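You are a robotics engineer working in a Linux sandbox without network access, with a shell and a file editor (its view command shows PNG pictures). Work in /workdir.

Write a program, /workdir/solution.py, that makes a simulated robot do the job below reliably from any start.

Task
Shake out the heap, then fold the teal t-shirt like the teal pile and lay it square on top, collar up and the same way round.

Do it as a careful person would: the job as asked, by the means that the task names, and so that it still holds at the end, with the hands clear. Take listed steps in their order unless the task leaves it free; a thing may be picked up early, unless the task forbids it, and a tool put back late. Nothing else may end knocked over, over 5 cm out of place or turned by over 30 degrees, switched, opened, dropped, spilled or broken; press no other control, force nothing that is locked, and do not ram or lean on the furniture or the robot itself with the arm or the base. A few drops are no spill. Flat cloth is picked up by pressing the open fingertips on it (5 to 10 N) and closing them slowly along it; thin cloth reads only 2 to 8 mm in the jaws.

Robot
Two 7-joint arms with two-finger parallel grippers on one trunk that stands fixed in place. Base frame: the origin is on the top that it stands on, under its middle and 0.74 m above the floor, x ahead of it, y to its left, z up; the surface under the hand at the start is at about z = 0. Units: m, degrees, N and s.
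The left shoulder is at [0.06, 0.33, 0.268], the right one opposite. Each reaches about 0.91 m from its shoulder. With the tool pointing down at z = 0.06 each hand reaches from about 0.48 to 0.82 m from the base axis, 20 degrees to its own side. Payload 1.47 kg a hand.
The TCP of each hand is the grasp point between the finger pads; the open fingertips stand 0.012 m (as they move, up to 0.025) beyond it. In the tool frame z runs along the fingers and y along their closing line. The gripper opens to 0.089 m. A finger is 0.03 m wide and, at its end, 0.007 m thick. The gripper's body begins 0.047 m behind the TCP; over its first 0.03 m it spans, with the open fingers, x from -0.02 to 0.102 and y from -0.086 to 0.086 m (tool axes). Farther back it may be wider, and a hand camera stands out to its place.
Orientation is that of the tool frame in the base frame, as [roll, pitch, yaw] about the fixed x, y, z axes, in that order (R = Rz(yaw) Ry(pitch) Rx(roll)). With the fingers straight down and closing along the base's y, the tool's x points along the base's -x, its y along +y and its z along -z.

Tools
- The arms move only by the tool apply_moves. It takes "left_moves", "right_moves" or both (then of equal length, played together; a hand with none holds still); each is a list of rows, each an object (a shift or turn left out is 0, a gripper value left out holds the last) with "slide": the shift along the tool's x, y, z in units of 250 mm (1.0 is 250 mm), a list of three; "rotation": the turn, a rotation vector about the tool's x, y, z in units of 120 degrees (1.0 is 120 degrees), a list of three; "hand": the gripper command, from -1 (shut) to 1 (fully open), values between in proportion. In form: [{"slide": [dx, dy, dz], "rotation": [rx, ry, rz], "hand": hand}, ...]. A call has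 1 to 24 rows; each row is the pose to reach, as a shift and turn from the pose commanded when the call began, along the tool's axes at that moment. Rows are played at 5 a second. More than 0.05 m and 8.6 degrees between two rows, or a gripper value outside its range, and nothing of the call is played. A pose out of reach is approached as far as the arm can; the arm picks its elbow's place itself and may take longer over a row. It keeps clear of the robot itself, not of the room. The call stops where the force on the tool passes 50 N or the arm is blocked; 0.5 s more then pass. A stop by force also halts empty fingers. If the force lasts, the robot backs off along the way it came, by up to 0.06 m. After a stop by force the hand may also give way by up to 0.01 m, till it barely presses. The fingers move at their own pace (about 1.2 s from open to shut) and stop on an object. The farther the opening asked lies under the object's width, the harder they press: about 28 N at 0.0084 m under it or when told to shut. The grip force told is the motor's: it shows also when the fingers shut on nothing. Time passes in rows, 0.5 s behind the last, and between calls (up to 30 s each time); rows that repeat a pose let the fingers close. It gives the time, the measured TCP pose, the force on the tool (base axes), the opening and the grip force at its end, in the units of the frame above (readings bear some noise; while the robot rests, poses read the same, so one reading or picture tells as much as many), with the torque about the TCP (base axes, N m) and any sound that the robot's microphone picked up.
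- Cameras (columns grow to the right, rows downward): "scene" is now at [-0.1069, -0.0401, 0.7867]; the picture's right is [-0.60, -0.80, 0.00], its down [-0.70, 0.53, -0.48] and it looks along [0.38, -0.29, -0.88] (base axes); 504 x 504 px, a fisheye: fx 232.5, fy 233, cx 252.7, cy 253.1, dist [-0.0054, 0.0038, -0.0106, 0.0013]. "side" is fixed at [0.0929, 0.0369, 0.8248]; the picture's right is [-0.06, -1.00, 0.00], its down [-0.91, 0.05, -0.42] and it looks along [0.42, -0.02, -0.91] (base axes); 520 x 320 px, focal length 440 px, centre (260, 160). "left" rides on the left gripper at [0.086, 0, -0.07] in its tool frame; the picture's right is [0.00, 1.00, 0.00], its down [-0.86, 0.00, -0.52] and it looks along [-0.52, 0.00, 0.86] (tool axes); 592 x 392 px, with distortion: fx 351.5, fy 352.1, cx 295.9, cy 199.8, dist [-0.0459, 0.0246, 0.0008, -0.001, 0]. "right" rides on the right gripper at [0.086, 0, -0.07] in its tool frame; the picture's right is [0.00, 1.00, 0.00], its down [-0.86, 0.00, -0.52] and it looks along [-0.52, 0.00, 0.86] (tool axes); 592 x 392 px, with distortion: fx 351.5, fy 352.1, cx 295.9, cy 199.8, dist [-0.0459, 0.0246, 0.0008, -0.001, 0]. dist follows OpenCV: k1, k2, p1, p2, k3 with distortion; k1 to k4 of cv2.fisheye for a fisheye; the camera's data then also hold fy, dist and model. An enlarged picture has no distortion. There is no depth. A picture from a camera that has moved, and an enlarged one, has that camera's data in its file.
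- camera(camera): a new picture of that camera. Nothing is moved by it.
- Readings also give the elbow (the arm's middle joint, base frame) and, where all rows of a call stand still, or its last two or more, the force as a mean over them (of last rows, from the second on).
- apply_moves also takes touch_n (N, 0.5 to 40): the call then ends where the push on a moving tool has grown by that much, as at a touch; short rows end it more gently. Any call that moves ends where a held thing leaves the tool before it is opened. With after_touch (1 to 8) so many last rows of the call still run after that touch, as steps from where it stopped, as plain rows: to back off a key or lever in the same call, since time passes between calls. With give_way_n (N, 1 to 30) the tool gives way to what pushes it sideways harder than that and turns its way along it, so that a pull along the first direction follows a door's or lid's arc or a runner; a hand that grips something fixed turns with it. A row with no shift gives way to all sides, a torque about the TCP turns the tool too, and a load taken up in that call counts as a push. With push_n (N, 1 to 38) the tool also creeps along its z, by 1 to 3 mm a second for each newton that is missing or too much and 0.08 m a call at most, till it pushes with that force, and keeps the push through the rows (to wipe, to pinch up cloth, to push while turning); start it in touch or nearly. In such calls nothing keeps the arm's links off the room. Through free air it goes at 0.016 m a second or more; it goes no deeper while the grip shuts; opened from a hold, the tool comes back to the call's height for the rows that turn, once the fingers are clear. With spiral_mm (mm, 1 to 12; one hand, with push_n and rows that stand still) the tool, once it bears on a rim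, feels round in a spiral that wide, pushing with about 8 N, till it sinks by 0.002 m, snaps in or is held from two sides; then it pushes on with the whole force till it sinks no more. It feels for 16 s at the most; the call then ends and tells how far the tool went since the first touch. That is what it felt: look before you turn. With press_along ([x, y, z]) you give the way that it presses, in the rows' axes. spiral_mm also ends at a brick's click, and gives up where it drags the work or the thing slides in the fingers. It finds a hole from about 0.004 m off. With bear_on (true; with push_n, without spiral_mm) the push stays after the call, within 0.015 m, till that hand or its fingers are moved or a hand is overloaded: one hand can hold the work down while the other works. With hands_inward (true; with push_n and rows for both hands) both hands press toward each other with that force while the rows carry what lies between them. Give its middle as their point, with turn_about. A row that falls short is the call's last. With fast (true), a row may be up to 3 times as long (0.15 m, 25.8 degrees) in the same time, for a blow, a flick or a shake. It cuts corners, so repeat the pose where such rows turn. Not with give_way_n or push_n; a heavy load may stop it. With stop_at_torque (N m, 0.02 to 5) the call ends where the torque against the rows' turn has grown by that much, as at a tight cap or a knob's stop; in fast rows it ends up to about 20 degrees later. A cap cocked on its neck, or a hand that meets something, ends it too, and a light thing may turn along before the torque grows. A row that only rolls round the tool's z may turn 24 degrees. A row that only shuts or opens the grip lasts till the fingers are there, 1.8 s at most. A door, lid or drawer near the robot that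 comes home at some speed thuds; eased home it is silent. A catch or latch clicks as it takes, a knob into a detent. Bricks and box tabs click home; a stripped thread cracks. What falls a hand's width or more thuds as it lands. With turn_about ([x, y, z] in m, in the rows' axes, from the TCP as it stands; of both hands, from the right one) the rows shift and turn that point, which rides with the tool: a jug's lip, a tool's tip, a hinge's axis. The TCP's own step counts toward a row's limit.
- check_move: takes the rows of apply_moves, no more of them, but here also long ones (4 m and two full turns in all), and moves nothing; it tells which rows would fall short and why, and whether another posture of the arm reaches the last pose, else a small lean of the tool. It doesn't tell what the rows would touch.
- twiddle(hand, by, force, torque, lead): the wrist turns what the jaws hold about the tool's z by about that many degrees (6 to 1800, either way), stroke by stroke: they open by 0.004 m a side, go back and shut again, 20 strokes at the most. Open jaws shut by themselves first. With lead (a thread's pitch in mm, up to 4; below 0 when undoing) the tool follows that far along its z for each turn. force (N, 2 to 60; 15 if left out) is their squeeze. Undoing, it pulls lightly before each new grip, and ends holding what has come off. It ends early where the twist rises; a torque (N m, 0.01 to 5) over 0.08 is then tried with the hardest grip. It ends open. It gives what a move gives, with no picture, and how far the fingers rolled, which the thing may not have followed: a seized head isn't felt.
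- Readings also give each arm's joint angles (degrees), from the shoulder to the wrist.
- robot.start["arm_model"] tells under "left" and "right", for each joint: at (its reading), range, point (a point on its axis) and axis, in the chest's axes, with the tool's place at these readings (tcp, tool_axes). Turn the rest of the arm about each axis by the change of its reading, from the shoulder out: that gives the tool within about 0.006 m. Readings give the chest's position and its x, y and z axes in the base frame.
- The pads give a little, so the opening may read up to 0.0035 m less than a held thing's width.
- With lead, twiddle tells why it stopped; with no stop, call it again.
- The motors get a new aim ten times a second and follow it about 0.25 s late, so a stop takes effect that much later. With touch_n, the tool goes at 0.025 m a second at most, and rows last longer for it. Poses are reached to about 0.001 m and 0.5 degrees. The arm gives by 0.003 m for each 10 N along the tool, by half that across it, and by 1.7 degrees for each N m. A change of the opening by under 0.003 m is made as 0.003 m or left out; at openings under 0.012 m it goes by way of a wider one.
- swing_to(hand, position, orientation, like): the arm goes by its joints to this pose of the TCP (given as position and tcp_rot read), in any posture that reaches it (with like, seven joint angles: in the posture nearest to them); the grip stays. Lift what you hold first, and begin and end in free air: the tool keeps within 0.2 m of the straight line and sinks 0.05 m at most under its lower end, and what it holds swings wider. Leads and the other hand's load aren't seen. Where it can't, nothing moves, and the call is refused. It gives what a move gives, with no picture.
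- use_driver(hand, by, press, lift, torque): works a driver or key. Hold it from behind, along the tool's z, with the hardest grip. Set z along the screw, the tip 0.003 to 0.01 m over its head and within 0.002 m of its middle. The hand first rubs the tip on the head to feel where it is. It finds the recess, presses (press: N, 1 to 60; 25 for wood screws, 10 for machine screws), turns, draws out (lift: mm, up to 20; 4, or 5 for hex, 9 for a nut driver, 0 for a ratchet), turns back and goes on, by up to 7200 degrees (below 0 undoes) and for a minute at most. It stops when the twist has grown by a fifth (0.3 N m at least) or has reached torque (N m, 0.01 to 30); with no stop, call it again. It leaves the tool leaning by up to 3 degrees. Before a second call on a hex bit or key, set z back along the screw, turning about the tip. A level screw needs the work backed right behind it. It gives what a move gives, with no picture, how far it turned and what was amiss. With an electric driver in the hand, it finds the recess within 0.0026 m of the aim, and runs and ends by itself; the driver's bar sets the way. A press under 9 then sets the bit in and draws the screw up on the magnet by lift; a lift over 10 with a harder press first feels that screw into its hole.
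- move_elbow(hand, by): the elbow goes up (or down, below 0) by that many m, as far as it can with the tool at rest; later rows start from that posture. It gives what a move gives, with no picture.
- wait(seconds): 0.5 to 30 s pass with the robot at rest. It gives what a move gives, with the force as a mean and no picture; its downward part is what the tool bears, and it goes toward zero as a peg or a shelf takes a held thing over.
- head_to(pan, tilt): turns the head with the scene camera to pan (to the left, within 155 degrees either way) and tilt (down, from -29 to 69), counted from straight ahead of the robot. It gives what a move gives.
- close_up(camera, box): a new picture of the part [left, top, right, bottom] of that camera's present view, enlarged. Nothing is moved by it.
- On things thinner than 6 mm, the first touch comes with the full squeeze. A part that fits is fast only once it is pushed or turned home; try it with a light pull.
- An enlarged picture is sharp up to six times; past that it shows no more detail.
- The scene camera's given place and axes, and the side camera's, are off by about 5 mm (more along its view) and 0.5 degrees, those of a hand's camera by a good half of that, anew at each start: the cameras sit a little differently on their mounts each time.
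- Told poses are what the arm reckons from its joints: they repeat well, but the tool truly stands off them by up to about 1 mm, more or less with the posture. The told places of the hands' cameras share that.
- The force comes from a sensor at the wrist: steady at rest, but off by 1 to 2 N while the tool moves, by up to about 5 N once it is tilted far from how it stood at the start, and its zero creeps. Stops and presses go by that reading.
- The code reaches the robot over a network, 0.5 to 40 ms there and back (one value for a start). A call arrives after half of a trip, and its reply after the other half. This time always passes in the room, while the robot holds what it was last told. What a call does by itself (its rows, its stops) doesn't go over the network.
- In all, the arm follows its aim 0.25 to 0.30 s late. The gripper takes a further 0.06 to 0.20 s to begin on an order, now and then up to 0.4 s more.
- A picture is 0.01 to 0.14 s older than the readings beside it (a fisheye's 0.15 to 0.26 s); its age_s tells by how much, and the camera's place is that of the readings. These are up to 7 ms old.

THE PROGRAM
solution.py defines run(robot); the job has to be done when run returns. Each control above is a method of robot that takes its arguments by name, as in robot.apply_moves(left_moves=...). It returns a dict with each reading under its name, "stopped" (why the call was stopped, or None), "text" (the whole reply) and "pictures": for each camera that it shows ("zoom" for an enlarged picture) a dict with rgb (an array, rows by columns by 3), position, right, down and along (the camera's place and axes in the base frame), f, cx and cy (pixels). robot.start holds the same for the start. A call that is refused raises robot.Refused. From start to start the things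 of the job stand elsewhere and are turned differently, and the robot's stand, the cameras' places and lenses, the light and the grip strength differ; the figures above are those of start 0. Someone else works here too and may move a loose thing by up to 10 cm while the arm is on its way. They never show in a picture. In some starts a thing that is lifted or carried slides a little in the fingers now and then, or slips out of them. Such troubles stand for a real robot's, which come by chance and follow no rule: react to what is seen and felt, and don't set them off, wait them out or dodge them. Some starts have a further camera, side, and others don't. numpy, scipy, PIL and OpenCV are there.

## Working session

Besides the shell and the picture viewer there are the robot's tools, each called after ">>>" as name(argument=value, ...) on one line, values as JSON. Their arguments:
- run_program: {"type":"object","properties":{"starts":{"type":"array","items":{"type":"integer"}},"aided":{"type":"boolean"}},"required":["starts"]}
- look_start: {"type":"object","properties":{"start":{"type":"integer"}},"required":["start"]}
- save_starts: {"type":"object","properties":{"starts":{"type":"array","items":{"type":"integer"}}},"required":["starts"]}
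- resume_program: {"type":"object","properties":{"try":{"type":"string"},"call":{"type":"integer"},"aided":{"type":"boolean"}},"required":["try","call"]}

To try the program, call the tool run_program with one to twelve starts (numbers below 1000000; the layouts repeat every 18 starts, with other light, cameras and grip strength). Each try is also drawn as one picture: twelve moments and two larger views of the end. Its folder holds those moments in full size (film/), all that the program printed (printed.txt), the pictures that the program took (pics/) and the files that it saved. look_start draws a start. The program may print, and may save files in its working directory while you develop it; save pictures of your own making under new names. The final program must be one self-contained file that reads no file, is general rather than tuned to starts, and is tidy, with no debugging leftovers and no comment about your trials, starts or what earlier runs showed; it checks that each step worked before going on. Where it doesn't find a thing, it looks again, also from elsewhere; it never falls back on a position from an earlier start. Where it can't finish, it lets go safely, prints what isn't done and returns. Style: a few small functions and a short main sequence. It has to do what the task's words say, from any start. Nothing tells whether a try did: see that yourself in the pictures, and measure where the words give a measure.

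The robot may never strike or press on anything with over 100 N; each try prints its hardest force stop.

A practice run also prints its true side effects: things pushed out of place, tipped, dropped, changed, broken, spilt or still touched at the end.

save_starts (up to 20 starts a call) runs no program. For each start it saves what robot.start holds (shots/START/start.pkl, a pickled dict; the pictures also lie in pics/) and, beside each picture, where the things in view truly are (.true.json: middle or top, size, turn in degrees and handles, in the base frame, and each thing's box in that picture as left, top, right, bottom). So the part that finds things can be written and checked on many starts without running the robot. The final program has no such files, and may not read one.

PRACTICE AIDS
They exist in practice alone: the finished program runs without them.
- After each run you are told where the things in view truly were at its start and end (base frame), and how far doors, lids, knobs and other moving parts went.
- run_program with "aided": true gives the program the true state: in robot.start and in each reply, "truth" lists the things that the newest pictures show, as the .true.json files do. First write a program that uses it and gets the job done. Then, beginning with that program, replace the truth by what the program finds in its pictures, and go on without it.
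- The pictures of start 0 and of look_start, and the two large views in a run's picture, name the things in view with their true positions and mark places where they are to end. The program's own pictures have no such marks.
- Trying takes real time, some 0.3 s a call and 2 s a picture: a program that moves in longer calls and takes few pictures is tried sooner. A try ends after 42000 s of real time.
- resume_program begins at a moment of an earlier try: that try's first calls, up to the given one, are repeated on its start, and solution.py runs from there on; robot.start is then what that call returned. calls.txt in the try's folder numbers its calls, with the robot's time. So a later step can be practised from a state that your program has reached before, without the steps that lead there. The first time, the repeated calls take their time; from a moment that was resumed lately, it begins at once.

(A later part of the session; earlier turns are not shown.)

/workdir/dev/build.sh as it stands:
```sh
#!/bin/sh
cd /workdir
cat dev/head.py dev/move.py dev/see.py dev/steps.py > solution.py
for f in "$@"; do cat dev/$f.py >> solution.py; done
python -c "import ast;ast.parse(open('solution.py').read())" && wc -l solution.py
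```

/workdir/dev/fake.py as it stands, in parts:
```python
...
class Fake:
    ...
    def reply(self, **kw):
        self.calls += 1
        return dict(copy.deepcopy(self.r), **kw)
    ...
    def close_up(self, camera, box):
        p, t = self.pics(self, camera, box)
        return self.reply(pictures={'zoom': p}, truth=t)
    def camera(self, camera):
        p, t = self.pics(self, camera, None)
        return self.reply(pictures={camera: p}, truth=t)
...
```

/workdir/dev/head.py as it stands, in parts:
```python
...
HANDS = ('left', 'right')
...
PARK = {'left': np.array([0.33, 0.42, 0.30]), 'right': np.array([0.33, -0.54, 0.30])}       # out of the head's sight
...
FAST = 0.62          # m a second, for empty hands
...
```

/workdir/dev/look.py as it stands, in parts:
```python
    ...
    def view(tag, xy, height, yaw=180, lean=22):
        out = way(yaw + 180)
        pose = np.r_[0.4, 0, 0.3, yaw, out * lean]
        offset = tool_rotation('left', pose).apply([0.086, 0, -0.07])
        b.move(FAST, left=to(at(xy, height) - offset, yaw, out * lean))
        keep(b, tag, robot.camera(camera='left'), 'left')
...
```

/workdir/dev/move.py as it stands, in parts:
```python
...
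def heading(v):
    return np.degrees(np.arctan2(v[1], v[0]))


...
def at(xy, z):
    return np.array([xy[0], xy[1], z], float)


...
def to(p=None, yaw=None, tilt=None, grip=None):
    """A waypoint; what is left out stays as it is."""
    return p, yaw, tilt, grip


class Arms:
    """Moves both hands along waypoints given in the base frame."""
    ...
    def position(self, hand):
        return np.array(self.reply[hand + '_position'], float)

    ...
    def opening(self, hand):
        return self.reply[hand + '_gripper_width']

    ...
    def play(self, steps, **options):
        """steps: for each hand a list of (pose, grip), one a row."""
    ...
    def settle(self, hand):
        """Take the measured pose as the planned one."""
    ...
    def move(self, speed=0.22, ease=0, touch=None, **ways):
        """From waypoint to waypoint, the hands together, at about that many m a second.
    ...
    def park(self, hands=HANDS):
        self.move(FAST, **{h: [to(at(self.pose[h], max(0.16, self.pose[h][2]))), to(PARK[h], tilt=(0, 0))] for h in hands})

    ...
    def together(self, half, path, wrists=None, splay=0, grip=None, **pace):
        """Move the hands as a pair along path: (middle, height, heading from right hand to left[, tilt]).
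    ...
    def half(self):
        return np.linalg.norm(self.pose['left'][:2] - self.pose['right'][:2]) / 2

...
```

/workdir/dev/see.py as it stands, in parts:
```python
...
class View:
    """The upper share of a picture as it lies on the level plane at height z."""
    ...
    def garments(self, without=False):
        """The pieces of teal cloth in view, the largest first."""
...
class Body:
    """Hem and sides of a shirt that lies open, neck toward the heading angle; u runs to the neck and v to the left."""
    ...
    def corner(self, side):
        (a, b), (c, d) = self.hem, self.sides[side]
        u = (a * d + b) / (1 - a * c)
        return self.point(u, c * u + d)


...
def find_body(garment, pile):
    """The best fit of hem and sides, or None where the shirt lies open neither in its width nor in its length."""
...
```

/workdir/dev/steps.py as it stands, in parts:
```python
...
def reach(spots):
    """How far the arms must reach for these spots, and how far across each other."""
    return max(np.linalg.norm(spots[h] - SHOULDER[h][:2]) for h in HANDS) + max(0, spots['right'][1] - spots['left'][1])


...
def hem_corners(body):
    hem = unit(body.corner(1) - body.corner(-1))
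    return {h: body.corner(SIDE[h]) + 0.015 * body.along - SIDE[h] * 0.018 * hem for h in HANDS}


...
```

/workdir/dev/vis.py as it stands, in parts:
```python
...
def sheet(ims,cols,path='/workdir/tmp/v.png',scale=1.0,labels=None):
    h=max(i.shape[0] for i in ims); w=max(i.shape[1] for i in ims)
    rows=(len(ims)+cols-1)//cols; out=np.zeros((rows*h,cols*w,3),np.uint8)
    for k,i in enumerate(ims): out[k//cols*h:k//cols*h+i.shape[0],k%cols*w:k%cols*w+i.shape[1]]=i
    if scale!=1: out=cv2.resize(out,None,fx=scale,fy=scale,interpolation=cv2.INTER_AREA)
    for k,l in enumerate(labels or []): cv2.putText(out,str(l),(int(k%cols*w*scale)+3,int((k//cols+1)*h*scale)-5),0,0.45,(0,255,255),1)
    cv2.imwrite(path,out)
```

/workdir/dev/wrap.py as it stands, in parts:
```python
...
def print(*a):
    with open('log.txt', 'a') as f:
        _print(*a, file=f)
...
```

View /workdir/tmp/v.png

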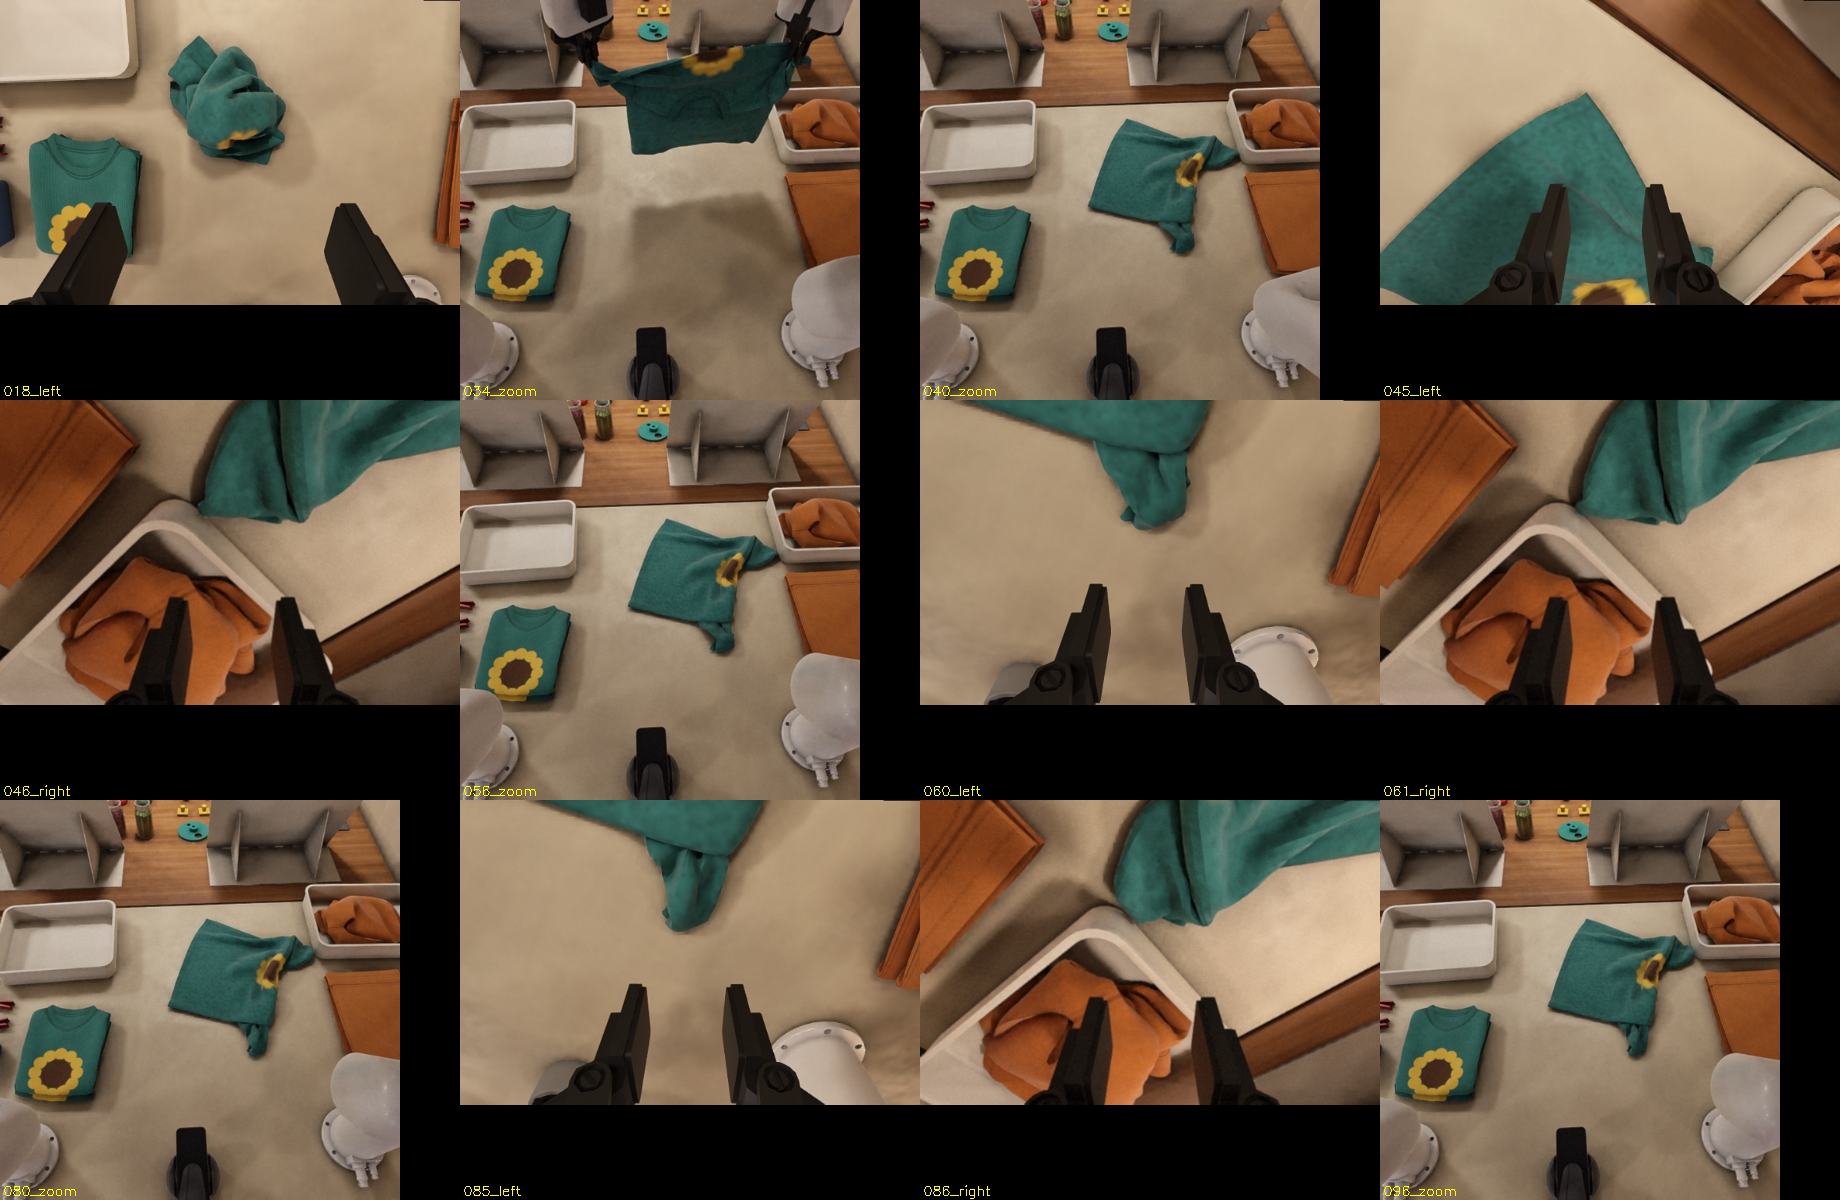

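```bash
cd /workdir && cat > dev/t35.py <<'E'
"""t35.py RUN...: the look after the first shake: body fit and decision margins"""
import sys,glob,json,pickle,cv2,numpy as np; sys.path.insert(0,'/workdir/dev'); import vis
exec(''.join(open('/workdir/dev/%s.py'%n).read() for n in ('head','move','see','steps')))
def load(f):
    p=json.load(open(f[:-3]+'json')); p['rgb']=cv2.imread(f)[:,:,::-1].copy(); p['position']=np.array(p['position']); return p
class Pl: width,length=0.177,0.215
ims=[];lab=[]
for d in sum([sorted(glob.glob('/workdir/runs/%s*/'%r)) for r in sys.argv[1:]],[]):
    zs=sorted(glob.glob(d+'pics/*zoom.png'))
    if len(zs)<6: continue
    p=load(zs[4]); view=View(p); gs=view.garments()
    g=min(gs,key=lambda g:g.middle[1])
    fits=sorted([b for b in (Body(g.outline,a) for a in range(0,360,15)) if b.fault<1],key=lambda b:b.fault)
    b=find_body(g,Pl)
    t='%-17s area %.3f ymin %.3f'%(d[14:-1],g.area,g.outline[:,1].min())
    if b: t+=' fault %.4f w %.3f len %.3f head %.0f reach %.3f motif %.2f'%(b.fault,b.width,b.length,heading(b.along),reach(hem_corners(b)),(g.motif-b.corner(1))@b.along/b.length if g.motif is not None else -1)
    else: t+=' NONE '+' | '.join('f %.4f w %.3f len %.3f h %.0f m %.3f'%(b.fault,b.width,b.length,heading(b.along),(g.motif-b.corner(1))@b.along) for b in fits[:6])
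    print(t)
    ims.append(np.clip(view.rgb[::-1,::-1,::-1][40:,130:560],0,255).astype(np.uint8)[::2,::2]); lab.append(d[14:-1])
vis.sheet(ims[-36:],9,labels=lab[-36:])
E
python dev/t35.py 029 030 032 033
```

```text
029_start90002    area 0.083 ymin -0.298 fault 0.0022 w 0.321 len 0.306 head -83 reach 0.599 motif 0.77
029_start90004    area 0.084 ymin -0.338 fault 0.0018 w 0.316 len 0.274 head -105 reach 0.719 motif 0.86
029_start90006    area 0.088 ymin -0.274 fault 0.0028 w 0.324 len 0.295 head -94 reach 0.617 motif 0.84
029_start90007    area 0.083 ymin -0.210 fault 0.0019 w 0.317 len 0.287 head -87 reach 0.579 motif 0.82
029_start90009    area 0.083 ymin -0.324 fault 0.0017 w 0.319 len 0.311 head -85 reach 0.629 motif 0.74
029_start90010    area 0.086 ymin -0.316 fault 0.0018 w 0.320 len 0.295 head -89 reach 0.643 motif 0.81
029_start90011    area 0.098 ymin -0.398 fault 0.0010 w 0.318 len 0.332 head 10 reach 0.499 motif 0.79
029_start90012    area 0.094 ymin -0.392 fault 0.0011 w 0.318 len 0.311 head 4 reach 0.481 motif 0.83
029_start90014    area 0.083 ymin -0.334 fault 0.0019 w 0.318 len 0.299 head -85 reach 0.626 motif 0.77
029_start90015    area 0.077 ymin -0.338 fault 0.0041 w 0.326 len 0.312 head -80 reach 0.663 motif 0.66
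029_start90016    area 0.097 ymin -0.396 fault 0.0011 w 0.317 len 0.320 head 7 reach 0.490 motif 0.82
029_start90017    area 0.098 ymin -0.416 fault 0.0016 w 0.320 len 0.324 head 7 reach 0.499 motif 0.83
030_start400000   area 0.084 ymin -0.324 fault 0.0013 w 0.316 len 0.292 head -87 reach 0.644 motif 0.77
030_start400002   area 0.081 ymin -0.238 fault 0.0014 w 0.318 len 0.286 head -80 reach 0.600 motif 0.77
030_start400003   area 0.083 ymin -0.214 fault 0.0018 w 0.325 len 0.308 head -79 reach 0.578 motif 0.75
030_start400007   area 0.095 ymin -0.418 fault 0.0013 w 0.316 len 0.318 head 7 reach 0.506 motif 0.82
030_start400011   area 0.083 ymin -0.350 fault 0.0020 w 0.317 len 0.300 head -84 reach 0.631 motif 0.77
030_start400013   area 0.096 ymin -0.386 fault 0.0011 w 0.320 len 0.327 head 9 reach 0.489 motif 0.80
030_start400014   area 0.083 ymin -0.326 fault 0.0016 w 0.318 len 0.292 head -81 reach 0.620 motif 0.74
030_start400017   area 0.101 ymin -0.430 fault 0.0013 w 0.326 len 0.326 head 6 reach 0.506 motif 0.81
030_start52025    area 0.081 ymin -0.304 fault 0.0028 w 0.314 len 0.274 head -93 reach 0.626 motif 0.87
030_start90001    area 0.079 ymin -0.220 fault 0.0026 w 0.324 len 0.306 head -80 reach 0.575 motif 0.72
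030_start90008    area 0.090 ymin -0.322 fault 0.0024 w 0.319 len 0.280 head -90 reach 0.635 motif 0.87
030_start90013    area 0.096 ymin -0.400 fault 0.0015 w 0.320 len 0.315 head 6 reach 0.478 motif 0.83
032_start500004   area 0.082 ymin -0.322 fault 0.0020 w 0.315 len 0.294 head -87 reach 0.634 motif 0.78
032_start500005   area 0.086 ymin -0.208 fault 0.0015 w 0.324 len 0.304 head -89 reach 0.588 motif 0.78
032_start500006   area 0.085 ymin -0.314 fault 0.0017 w 0.316 len 0.302 head -86 reach 0.632 motif 0.78
032_start500007   area 0.100 ymin -0.410 fault 0.0012 w 0.321 len 0.326 head 7 reach 0.498 motif 0.82
032_start500008   area 0.085 ymin -0.310 fault 0.0015 w 0.315 len 0.303 head -82 reach 0.612 motif 0.76
032_start500009   area 0.084 ymin -0.298 fault 0.0020 w 0.319 len 0.280 head -88 reach 0.633 motif 0.83
032_start500010   area 0.083 ymin -0.244 fault 0.0018 w 0.316 len 0.278 head -85 reach 0.592 motif 0.81
032_start500011   area 0.084 ymin -0.212 fault 0.0013 w 0.316 len 0.294 head -88 reach 0.585 motif 0.80
032_start500012   area 0.083 ymin -0.296 fault 0.0015 w 0.317 len 0.285 head -86 reach 0.619 motif 0.80
032_start500013   area 0.081 ymin -0.338 fault 0.0018 w 0.320 len 0.303 head -85 reach 0.642 motif 0.71
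032_start500014   area 0.085 ymin -0.328 fault 0.0015 w 0.320 len 0.302 head -86 reach 0.640 motif 0.77
032_start500015   area 0.096 ymin -0.404 fault 0.0017 w 0.321 len 0.316 head 5 reach 0.505 motif 0.82
033_start500016   area 0.101 ymin -0.420 fault 0.0012 w 0.323 len 0.325 head 6 reach 0.503 motif 0.82
033_start500017   area 0.097 ymin -0.418 fault 0.0016 w 0.326 len 0.315 head 7 reach 0.509 motif 0.85
033_start500018   area 0.079 ymin -0.366 fault 0.0020 w 0.329 len 0.307 head -82 reach 0.694 motif 0.67
033_start500019   area 0.080 ymin -0.342 fault 0.0030 w 0.331 len 0.302 head -79 reach 0.650 motif 0.67
033_start500020   area 0.100 ymin -0.404 fault 0.0012 w 0.321 len 0.327 head 6 reach 0.500 motif 0.81
033_start500021   area 0.098 ymin -0.416 fault 0.0014 w 0.321 len 0.320 head 5 reach 0.498 motif 0.82
033_start500022   area 0.082 ymin -0.334 fault 0.0019 w 0.318 len 0.283 head -85 reach 0.627 motif 0.78
033_start500024   area 0.082 ymin -0.304 fault 0.0017 w 0.317 len 0.286 head -86 reach 0.631 motif 0.76
033_start500028   area 0.083 ymin -0.264 fault 0.0021 w 0.315 len 0.278 head -90 reach 0.604 motif 0.85
033_start500029   area 0.086 ymin -0.364 fault 0.0040 w 0.321 len 0.343 head -113 reach 0.819 motif 0.68
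033_start500030   area 0.087 ymin -0.342 fault 0.0020 w 0.322 len 0.276 head -98 reach 0.693 motif 0.87
033_start500031   area 0.085 ymin -0.318 fault 0.0018 w 0.328 len 0.306 head -84 reach 0.645 motif 0.76
```

View /workdir/tmp/v.png

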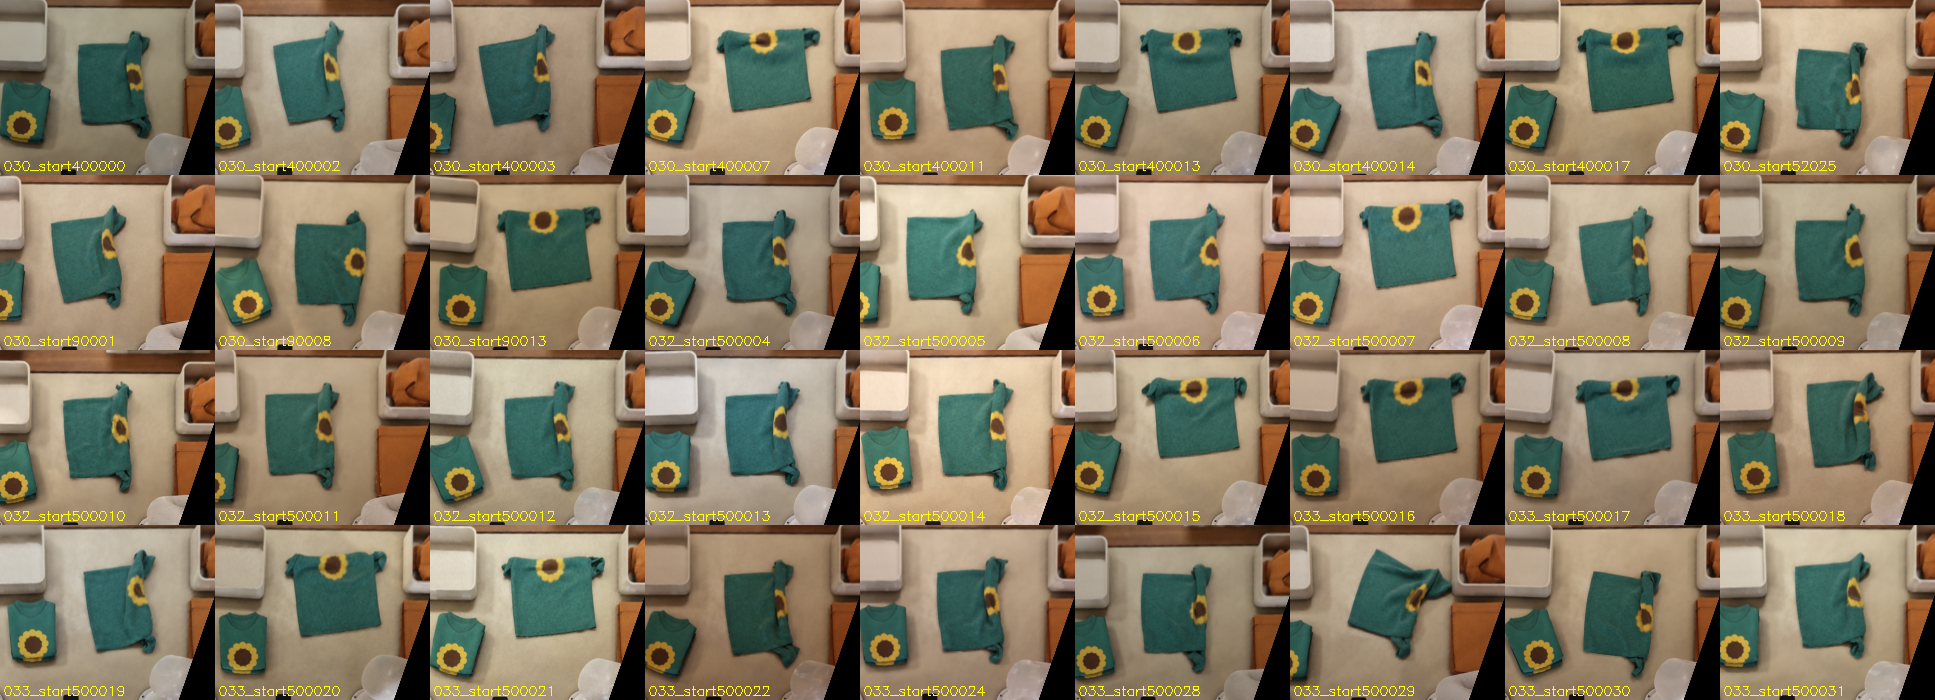

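```bash
cd /workdir && python - <<'E'
import glob
for d in sorted(glob.glob('runs/03[23]_*/')):
    L=[l.split() for l in open(d+'calls.txt') if l[0].isdigit()]
    k=max(i for i,l in enumerate(L) if l[3]=='close_up')
    j=max(i for i in range(k) if L[i][3]=='camera')
    print(d[5:-1],len(L),'lift calls',k-j-1,[round(float(L[i][1])-float(L[i-1][1]),1) for i in range(j+1,k)])
E
cat dev/head.py dev/move.py dev/see.py dev/steps.py > solution.py; cat >> solution.py <<'E'


def run(robot):
    arms = Arms(robot)
    def snap():
        robot.close_up(camera='scene', box=[200, 130, 340, 270])
        robot.camera(camera='right')
        print([(np.round(arms.position(h), 3).tolist(), arms.opening(h), arms.reply[h + '_force']) for h in HANDS])
    for h in HANDS:
        arms.settle(h)
    snap()
    arms.move(FAST, **{h: [to(at(arms.pose[h], 0.16))] for h in HANDS})
    snap()
    arms.move(FAST, **{h: [to(0.7 * arms.pose[h][:3] + 0.3 * PARK[h])] for h in HANDS})
    snap()
E
```

```text
032_start500004 99 lift calls 6 [1.1, 1.0, 0.9, 3.6, 3.4, 2.8]
032_start500005 99 lift calls 6 [1.1, 0.9, 1.0, 3.4, 3.3, 3.0]
032_start500006 99 lift calls 6 [1.0, 1.0, 1.1, 3.6, 3.2, 3.1]
032_start500007 97 lift calls 6 [1.2, 1.0, 1.0, 3.6, 3.2, 3.0]
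032_start500008 98 lift calls 6 [1.0, 1.0, 1.0, 6.7, 3.4, 3.0]
032_start500009 99 lift calls 6 [1.1, 0.9, 1.0, 3.4, 3.4, 3.2]
032_start500010 98 lift calls 6 [1.1, 1.0, 1.0, 6.7, 3.4, 3.3]
032_start500011 99 lift calls 6 [1.1, 0.9, 1.0, 4.0, 3.2, 3.0]
032_start500012 99 lift calls 6 [1.0, 1.0, 0.9, 3.4, 3.3, 3.2]
032_start500013 99 lift calls 6 [1.2, 0.9, 1.0, 3.8, 3.4, 3.3]
032_start500014 99 lift calls 6 [1.0, 1.1, 1.0, 6.8, 3.4, 3.1]
032_start500015 97 lift calls 6 [1.0, 1.0, 1.0, 3.3, 3.4, 3.0]
033_start500016 99 lift calls 8 [1.2, 0.9, 1.1, 3.6, 1.4, 3.8, 3.4, 2.9]
033_start500017 97 lift calls 6 [1.1, 1.0, 0.9, 3.4, 3.4, 2.7]
033_start500018 98 lift calls 6 [1.2, 1.0, 0.9, 3.4, 3.4, 2.9]
033_start500019 98 lift calls 6 [1.1, 1.0, 1.0, 6.7, 3.4, 2.9]
033_start500020 97 lift calls 6 [1.1, 1.0, 1.0, 6.8, 3.5, 3.0]
033_start500021 97 lift calls 6 [1.3, 0.9, 1.2, 3.3, 3.4, 2.8]
033_start500022 98 lift calls 6 [1.1, 1.1, 1.7, 3.3, 3.4, 2.7]
033_start500024 99 lift calls 6 [1.2, 1.0, 1.1, 3.4, 3.4, 3.0]
033_start500028 101 lift calls 8 [1.1, 1.0, 1.8, 3.3, 1.6, 4.1, 3.4, 3.3]
033_start500029 215 lift calls 6 [1.0, 1.0, 0.9, 6.8, 3.3, 3.1]
033_start500030 99 lift calls 6 [1.2, 1.0, 1.0, 6.8, 3.4, 3.2]
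033_start500031 98 lift calls 6 [1.2, 0.9, 1.1, 6.8, 3.3, 3.2]
```

>>> resume_program(try="033_start500029", call=32)

```text
start 500029: the program ran to its end; ended at 44 s after 8 calls; force stops 0; side effects: none; picture: runs/034_start500029/film.png
truly, at the start (base frame, m): teal t-shirt middle [0.441, 0.033, 0.032], its own corners (two of the hem, then the upper outer ends) [[0.445, -0.046, 0.001], [0.436, 0.026, 0.001], [0.539, 0.082, 0.001], [0.364, -0.022, 0.001]], the middle of its top edge [0.463, 0.117, 0.005], 21% lying open; folded teal t-shirt middle [0.284, 0.28, 0.031], turned -94.0 degrees; folded teal t-shirt middle [0.283, 0.279, 0.01], turned -97.0 degrees; laundry tray middle [0.6, 0.337, 0.03], turned -88.0 degrees; storm peg middle [0.42, 0.47, 0.008], turned -100.0 degrees; storm peg middle [0.36, 0.47, 0.008], turned -82.0 degrees; peg tin middle [0.25, 0.47, 0.02], turned -90.0 degrees
truly, at the end (base frame, m): teal t-shirt middle [0.483, -0.135, 0.009], its own corners (two of the hem, then the upper outer ends) [[0.654, 0.033, 0.002], [0.332, 0.045, 0.007], [0.285, -0.173, 0.001], [0.595, -0.282, 0.013]], the middle of its top edge [0.479, -0.093, 0.003], 62% lying open; folded teal t-shirt middle [0.284, 0.28, 0.031], turned -94.0 degrees; orange shorts middle [0.613, -0.5, 0.038], its own corners (two of the hem, then the upper outer ends) [[0.568, -0.489, 0.005], [0.577, -0.619, 0.005], [0.681, -0.618, 0.01], [0.707, -0.47, 0.006]], the middle of its top edge [0.634, -0.575, 0.005], 18% lying open; folded teal t-shirt middle [0.283, 0.279, 0.01], turned -97.0 degrees; laundry tray middle [0.62, -0.52, 0.03], turned -90.0 degrees; folded orange shorts middle [0.329, -0.524, 0.024], turned -89.0 degrees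; folded orange shorts middle [0.309, -0.527, 0.008], turned -91.0 degrees
[([0.242, -0.126, 0.119], 0.0346, [0.1, -0.3, 0.2]), ([0.579, -0.157, 0.122], 0.0349, [0.1, -0.2, -0.3])]
[([0.243, -0.126, 0.16], 0.0346, [0.2, -0.3, -0.2]), ([0.579, -0.158, 0.16], 0.0349, [0.1, -0.4, -0.5])]
[([0.27, 0.037, 0.202], 0.0346, [0.1, -0.2, 0.1]), ([0.506, -0.271, 0.203], 0.0349, [0.0, 0.1, -0.1])]
```

```bash
cd /workdir && dev/build.sh && python - <<'E'
import glob,json,cv2,numpy as np,sys
sys.path.insert(0,'dev'); import vis
fs=sorted(glob.glob('runs/034_start500029/pics/*.png')); print(fs)
fs=[f for f in fs if 'zoom' in f][-3:]+[f for f in fs if 'right' in f][-3:]
ims=[]
for f in fs:
    im=cv2.imread(f); s=min(560/im.shape[1],480/im.shape[0]); im=cv2.resize(im,None,fx=s,fy=s); ims.append(np.pad(im,((0,480-im.shape[0]),(0,560-im.shape[1]),(0,0))))
vis.sheet(ims,3,labels=[f[-13:] for f in fs])
E
```

```text
789 solution.py
['runs/034_start500029/pics/040_zoom.png', 'runs/034_start500029/pics/041_right.png', 'runs/034_start500029/pics/043_zoom.png', 'runs/034_start500029/pics/044_right.png', 'runs/034_start500029/pics/046_zoom.png', 'runs/034_start500029/pics/047_right.png']
```

View /workdir/tmp/v.png

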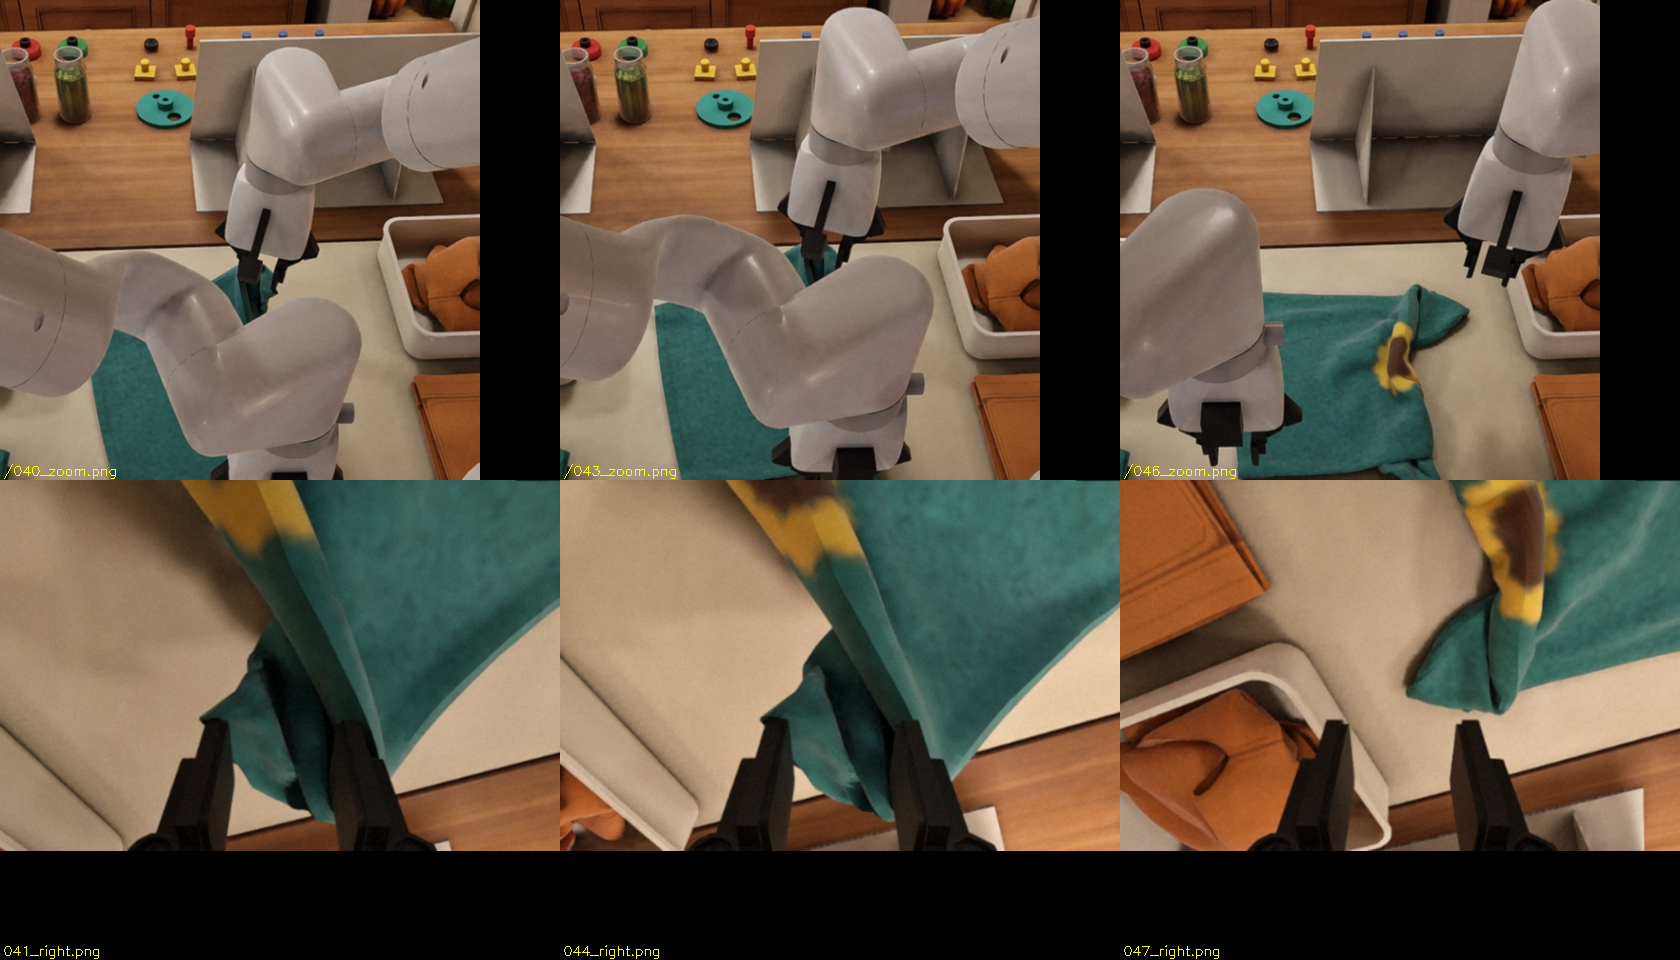

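```bash
cd /workdir
python - <<'E'
import glob,re
for d in sorted(glob.glob('runs/0[123]*_*/log.txt')):
    if not ('017'<=d[5:8]<='031'): continue
    t=open(d).read()
    if '== lift_strip' not in t: continue
    s=t[t.rindex('== lift_strip'):].split('== stack')[0].splitlines()
    out=[];last=None
    for l in s:
        m=re.search(r't=([\d.]+)',l)
        if not m: continue
        tt=float(m.group(1))
        if 'push_n' in l: out.append('%s dt=%.1f F=%s'%(re.findall(r'w=([\d.]+)',l),tt-last,[x.split(',')[-1] for x in re.findall(r'F=\[([^\]]+)\]',l)]))
        last=tt
    print(d[5:-8],' ; '.join(out))
E
cat dev/head.py dev/move.py dev/see.py dev/steps.py > solution.py; cat >> solution.py <<'E'


def run(robot):
    arms = Arms(robot)
    def snap():
        robot.camera(camera='right')
        print([(np.round(arms.position(h), 3).tolist(), arms.opening(h)) for h in HANDS])
    for h in HANDS:
        arms.settle(h)
    arms.play({h: [(arms.pose[h] + [0, 0, z, 0, 0, 0], 0.035) for z in (0.06, 0.06, -0.02, -0.02, 0.06, 0.06, -0.02, -0.02, 0.04)] for h in HANDS}, fast=True)
    snap()
    arms.together(arms.half() - 0.05, [((arms.pose['left'][:2] + arms.pose['right'][:2]) / 2, 0.18, 175)], grip=0.07, speed=0.3)
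    snap()
    arms.park()
    robot.close_up(camera='scene', box=[145, 145, 361, 361])
E
```

```text
025_start44 ['0.0504', '0.0068'] dt=3.1 F=[' 1', ' 9'] ; ['0.0065', '0.0068'] dt=3.4 F=[' 7', ' 3']
025_start55 ['0.0495', '0.0063'] dt=3.4 F=[' 0', ' 7'] ; ['0.0069', '0.0063'] dt=3.4 F=[' 7', ' 4']
025_start57 ['0.0500', '0.0073'] dt=3.4 F=[' 0', ' 8'] ; ['0.0067', '0.0067'] dt=3.1 F=[' 8', ' 4']
025_start65 ['0.0503', '0.0065'] dt=3.4 F=[' 0', ' 8'] ; ['0.0071', '0.0065'] dt=3.4 F=[' 7', ' 4']
026_start1 ['0.0502', '0.0063'] dt=3.6 F=[' 0', ' 9'] ; ['0.0063', '0.0063'] dt=3.4 F=[' 7', ' 3'] ; ['0.0040', '0.0069'] dt=3.2 F=[' 8', ' 8'] ; ['0.0043', '0.0053'] dt=6.8 F=[' 7', ' 7'] ; ['0.0050', '0.0069'] dt=3.4 F=[' 7', ' 8'] ; ['0.0043', '0.0063'] dt=6.8 F=[' 8', ' 7'] ; ['0.0023', '0.0023'] dt=2.5 F=[' 7', ' 6']
028_start0 ['0.0497', '0.0064'] dt=3.5 F=[' 0', ' 8'] ; ['0.0072', '0.0064'] dt=3.4 F=[' 8', ' 3']
028_start1 ['0.0495', '0.0069'] dt=3.3 F=[' 0', ' 6'] ; ['0.0076', '0.0069'] dt=3.4 F=[' 7', ' 2']
028_start13 ['0.0500', '0.0067'] dt=3.2 F=[' 0', ' 8'] ; ['0.0076', '0.0065'] dt=3.3 F=[' 8', ' 5']
028_start3 ['0.0496', '0.0073'] dt=3.2 F=[' 0', ' 7'] ; ['0.0073', '0.0067'] dt=3.2 F=[' 9', ' 4']
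028_start5 ['0.0497', '0.0063'] dt=6.7 F=[' 0', ' 8'] ; ['0.0066', '0.0063'] dt=3.3 F=[' 8', ' 1']
028_start8 ['0.0504', '0.0080'] dt=3.2 F=[' 0', ' 8'] ; ['0.0071', '0.0076'] dt=3.4 F=[' 8', ' 6']
031_start0 ['0.0068', '0.0064'] dt=3.5 F=[' 7', ' 6']
031_start1 ['0.0069', '0.0069'] dt=3.5 F=[' 8', ' 8']
031_start15 ['0.0068', '0.0065'] dt=3.3 F=[' 8', ' 8']
031_start3 ['0.0064', '0.0045'] dt=4.0 F=[' 8', ' 8'] ; ['0.0064', '0.0064'] dt=6.8 F=[' 8', ' 8']
031_start6 ['0.0068', '0.0068'] dt=6.7 F=[' 8', ' 8']
031_start8 ['0.0063', '0.0063'] dt=3.6 F=[' 8', ' 9']
```

>>> resume_program(try="033_start500029", call=32)

```text
start 500029: the program ran to its end; ended at 48 s after 6 calls; force stops 0; side effects: none; picture: runs/035_start500029/film.png
truly, at the start (base frame, m): teal t-shirt middle [0.441, 0.033, 0.032], its own corners (two of the hem, then the upper outer ends) [[0.445, -0.046, 0.001], [0.436, 0.026, 0.001], [0.539, 0.082, 0.001], [0.364, -0.022, 0.001]], the middle of its top edge [0.463, 0.117, 0.005], 21% lying open; folded teal t-shirt middle [0.284, 0.28, 0.031], turned -94.0 degrees; folded teal t-shirt middle [0.283, 0.279, 0.01], turned -97.0 degrees; laundry tray middle [0.6, 0.337, 0.03], turned -88.0 degrees; storm peg middle [0.42, 0.47, 0.008], turned -100.0 degrees; storm peg middle [0.36, 0.47, 0.008], turned -82.0 degrees; peg tin middle [0.25, 0.47, 0.02], turned -90.0 degrees
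truly, at the end (base frame, m): teal t-shirt middle [0.505, -0.122, 0.011], its own corners (two of the hem, then the upper outer ends) [[0.647, 0.062, 0.002], [0.336, 0.036, 0.008], [0.304, -0.179, 0.001], [0.651, -0.23, 0.013]], the middle of its top edge [0.497, -0.089, 0.002], 60% lying open; folded orange shorts middle [0.329, -0.524, 0.024], turned -89.0 degrees; folded orange shorts middle [0.309, -0.527, 0.008], turned -91.0 degrees; storm peg middle [0.36, 0.47, 0.008], turned -82.0 degrees; peg tin middle [0.25, 0.47, 0.02], turned -90.0 degrees; folded teal t-shirt middle [0.284, 0.28, 0.031], turned -94.0 degrees; storm peg middle [0.42, 0.47, 0.008], turned -100.0 degrees; folded teal t-shirt middle [0.283, 0.279, 0.01], turned -97.0 degrees; orange shorts middle [0.613, -0.5, 0.038], its own corners (two of the hem, then the upper outer ends) [[0.568, -0.489, 0.005], [0.577, -0.619, 0.005], [0.681, -0.618, 0.01], [0.707, -0.47, 0.006]], the middle of its top edge [0.634, -0.575, 0.005], 18% lying open; laundry tray middle [0.6, 0.337, 0.03], turned -88.0 degrees; laundry tray middle [0.62, -0.52, 0.03], turned -90.0 degrees
[([0.243, -0.126, 0.159], 0.0346), ([0.579, -0.157, 0.162], 0.0349)]
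[([0.292, -0.132, 0.18], 0.0706), ([0.53, -0.153, 0.18], 0.0698)]
```

```bash
cd /workdir && dev/build.sh && cat > dev/t36.py <<'E'
"""t36.py RUNDIR: contact sheet of the pictures of a resumed try"""
import glob,json,cv2,numpy as np,sys
sys.path.insert(0,'/workdir/dev'); import vis
fs=sorted(glob.glob('/workdir/runs/%s*/pics/*.png'%sys.argv[1]))[-int(sys.argv[2]) if len(sys.argv)>2 else 0:]
ims=[]
for f in fs:
    im=cv2.imread(f); s=min(480/im.shape[1],360/im.shape[0]); im=cv2.resize(im,None,fx=s,fy=s); ims.append(np.pad(im,((0,360-im.shape[0]),(0,480-im.shape[1]),(0,0))))
vis.sheet(ims,min(4,len(ims)),labels=[f[-13:] for f in fs])
E
python dev/t36.py 035; for d in runs/01[789]_* runs/020_*; do echo -n "$d "; python - $d <<'E'
import sys,re
t=open(sys.argv[1]+'/log.txt').read()
k=[m.start() for m in re.finditer('== (stack|lift)',t)]
s=t[k[0]:].splitlines()[:22] if k else []
print([re.findall(r'w=([\d.]+)',l) for l in s if 'push_n' in l])
E
done
```

```text
789 solution.py
runs/017_start18 [['0.0504', '0.0071'], ['0.0076', '0.0071']]
runs/017_start19 [['0.0496', '0.0061'], ['0.0063', '0.0057']]
runs/017_start24 [['0.0504', '0.0065'], ['0.0072', '0.0047']]
runs/017_start27 [['0.0500', '0.0076'], ['0.0068', '0.0068']]
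runs/017_start30 [['0.0496', '0.0068'], ['0.0072', '0.0068']]
runs/017_start31 [['0.0500', '0.0067'], ['0.0078', '0.0067']]
runs/018_start20 [['0.0495', '0.0062'], ['0.0066', '0.0062']]
runs/018_start21 [['0.0500', '0.0061'], ['0.0065', '0.0061']]
runs/018_start22 [['0.0505', '0.0065'], ['0.0065', '0.0065']]
runs/018_start23 [['0.0499', '0.0069'], ['0.0064', '0.0069']]
runs/018_start32 [['0.0506', '0.0067'], ['0.0067', '0.0064']]
runs/018_start35 [['0.0498', '0.0065'], ['0.0072', '0.0065']]
runs/019_start26 [['0.0500', '0.0065'], ['0.0068', '0.0065']]
runs/019_start29 [['0.0497', '0.0088'], ['0.0068', '0.0083']]
runs/019_start39 [['0.0500', '0.0065'], ['0.0065', '0.0065']]
runs/019_start40 [['0.0496', '0.0041'], ['0.0067', '0.0041']]
runs/019_start50 [['0.0504', '0.0066'], ['0.0066', '0.0066']]
runs/019_start53 [['0.0496', '0.0067'], ['0.0067', '0.0067']]
runs/020_start33 [['0.0500', '0.0503'], ['0.0500', '0.0081'], ['0.0503', '0.0081'], ['0.0070', '0.0081']]
runs/020_start34 [['0.0499', '0.0507'], ['0.0499', '0.0068'], ['0.0504', '0.0068'], ['0.0068', '0.0068']]
runs/020_start36 [['0.0496', '0.0503'], ['0.0496', '0.0070'], ['0.0500', '0.0067'], ['0.0067', '0.0067']]
runs/020_start37 [['0.0504', '0.0507'], ['0.0504', '0.0076'], ['0.0507', '0.0073'], ['0.0064', '0.0073']]
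runs/020_start38 [['0.0495', '0.0495'], ['0.0495', '0.0073'], ['0.0495', '0.0073'], ['0.0068', '0.0073']]
runs/020_start49 [['0.0497', '0.0500'], ['0.0497', '0.0076'], ['0.0504', '0.0076'], ['0.0072', '0.0076']]
```

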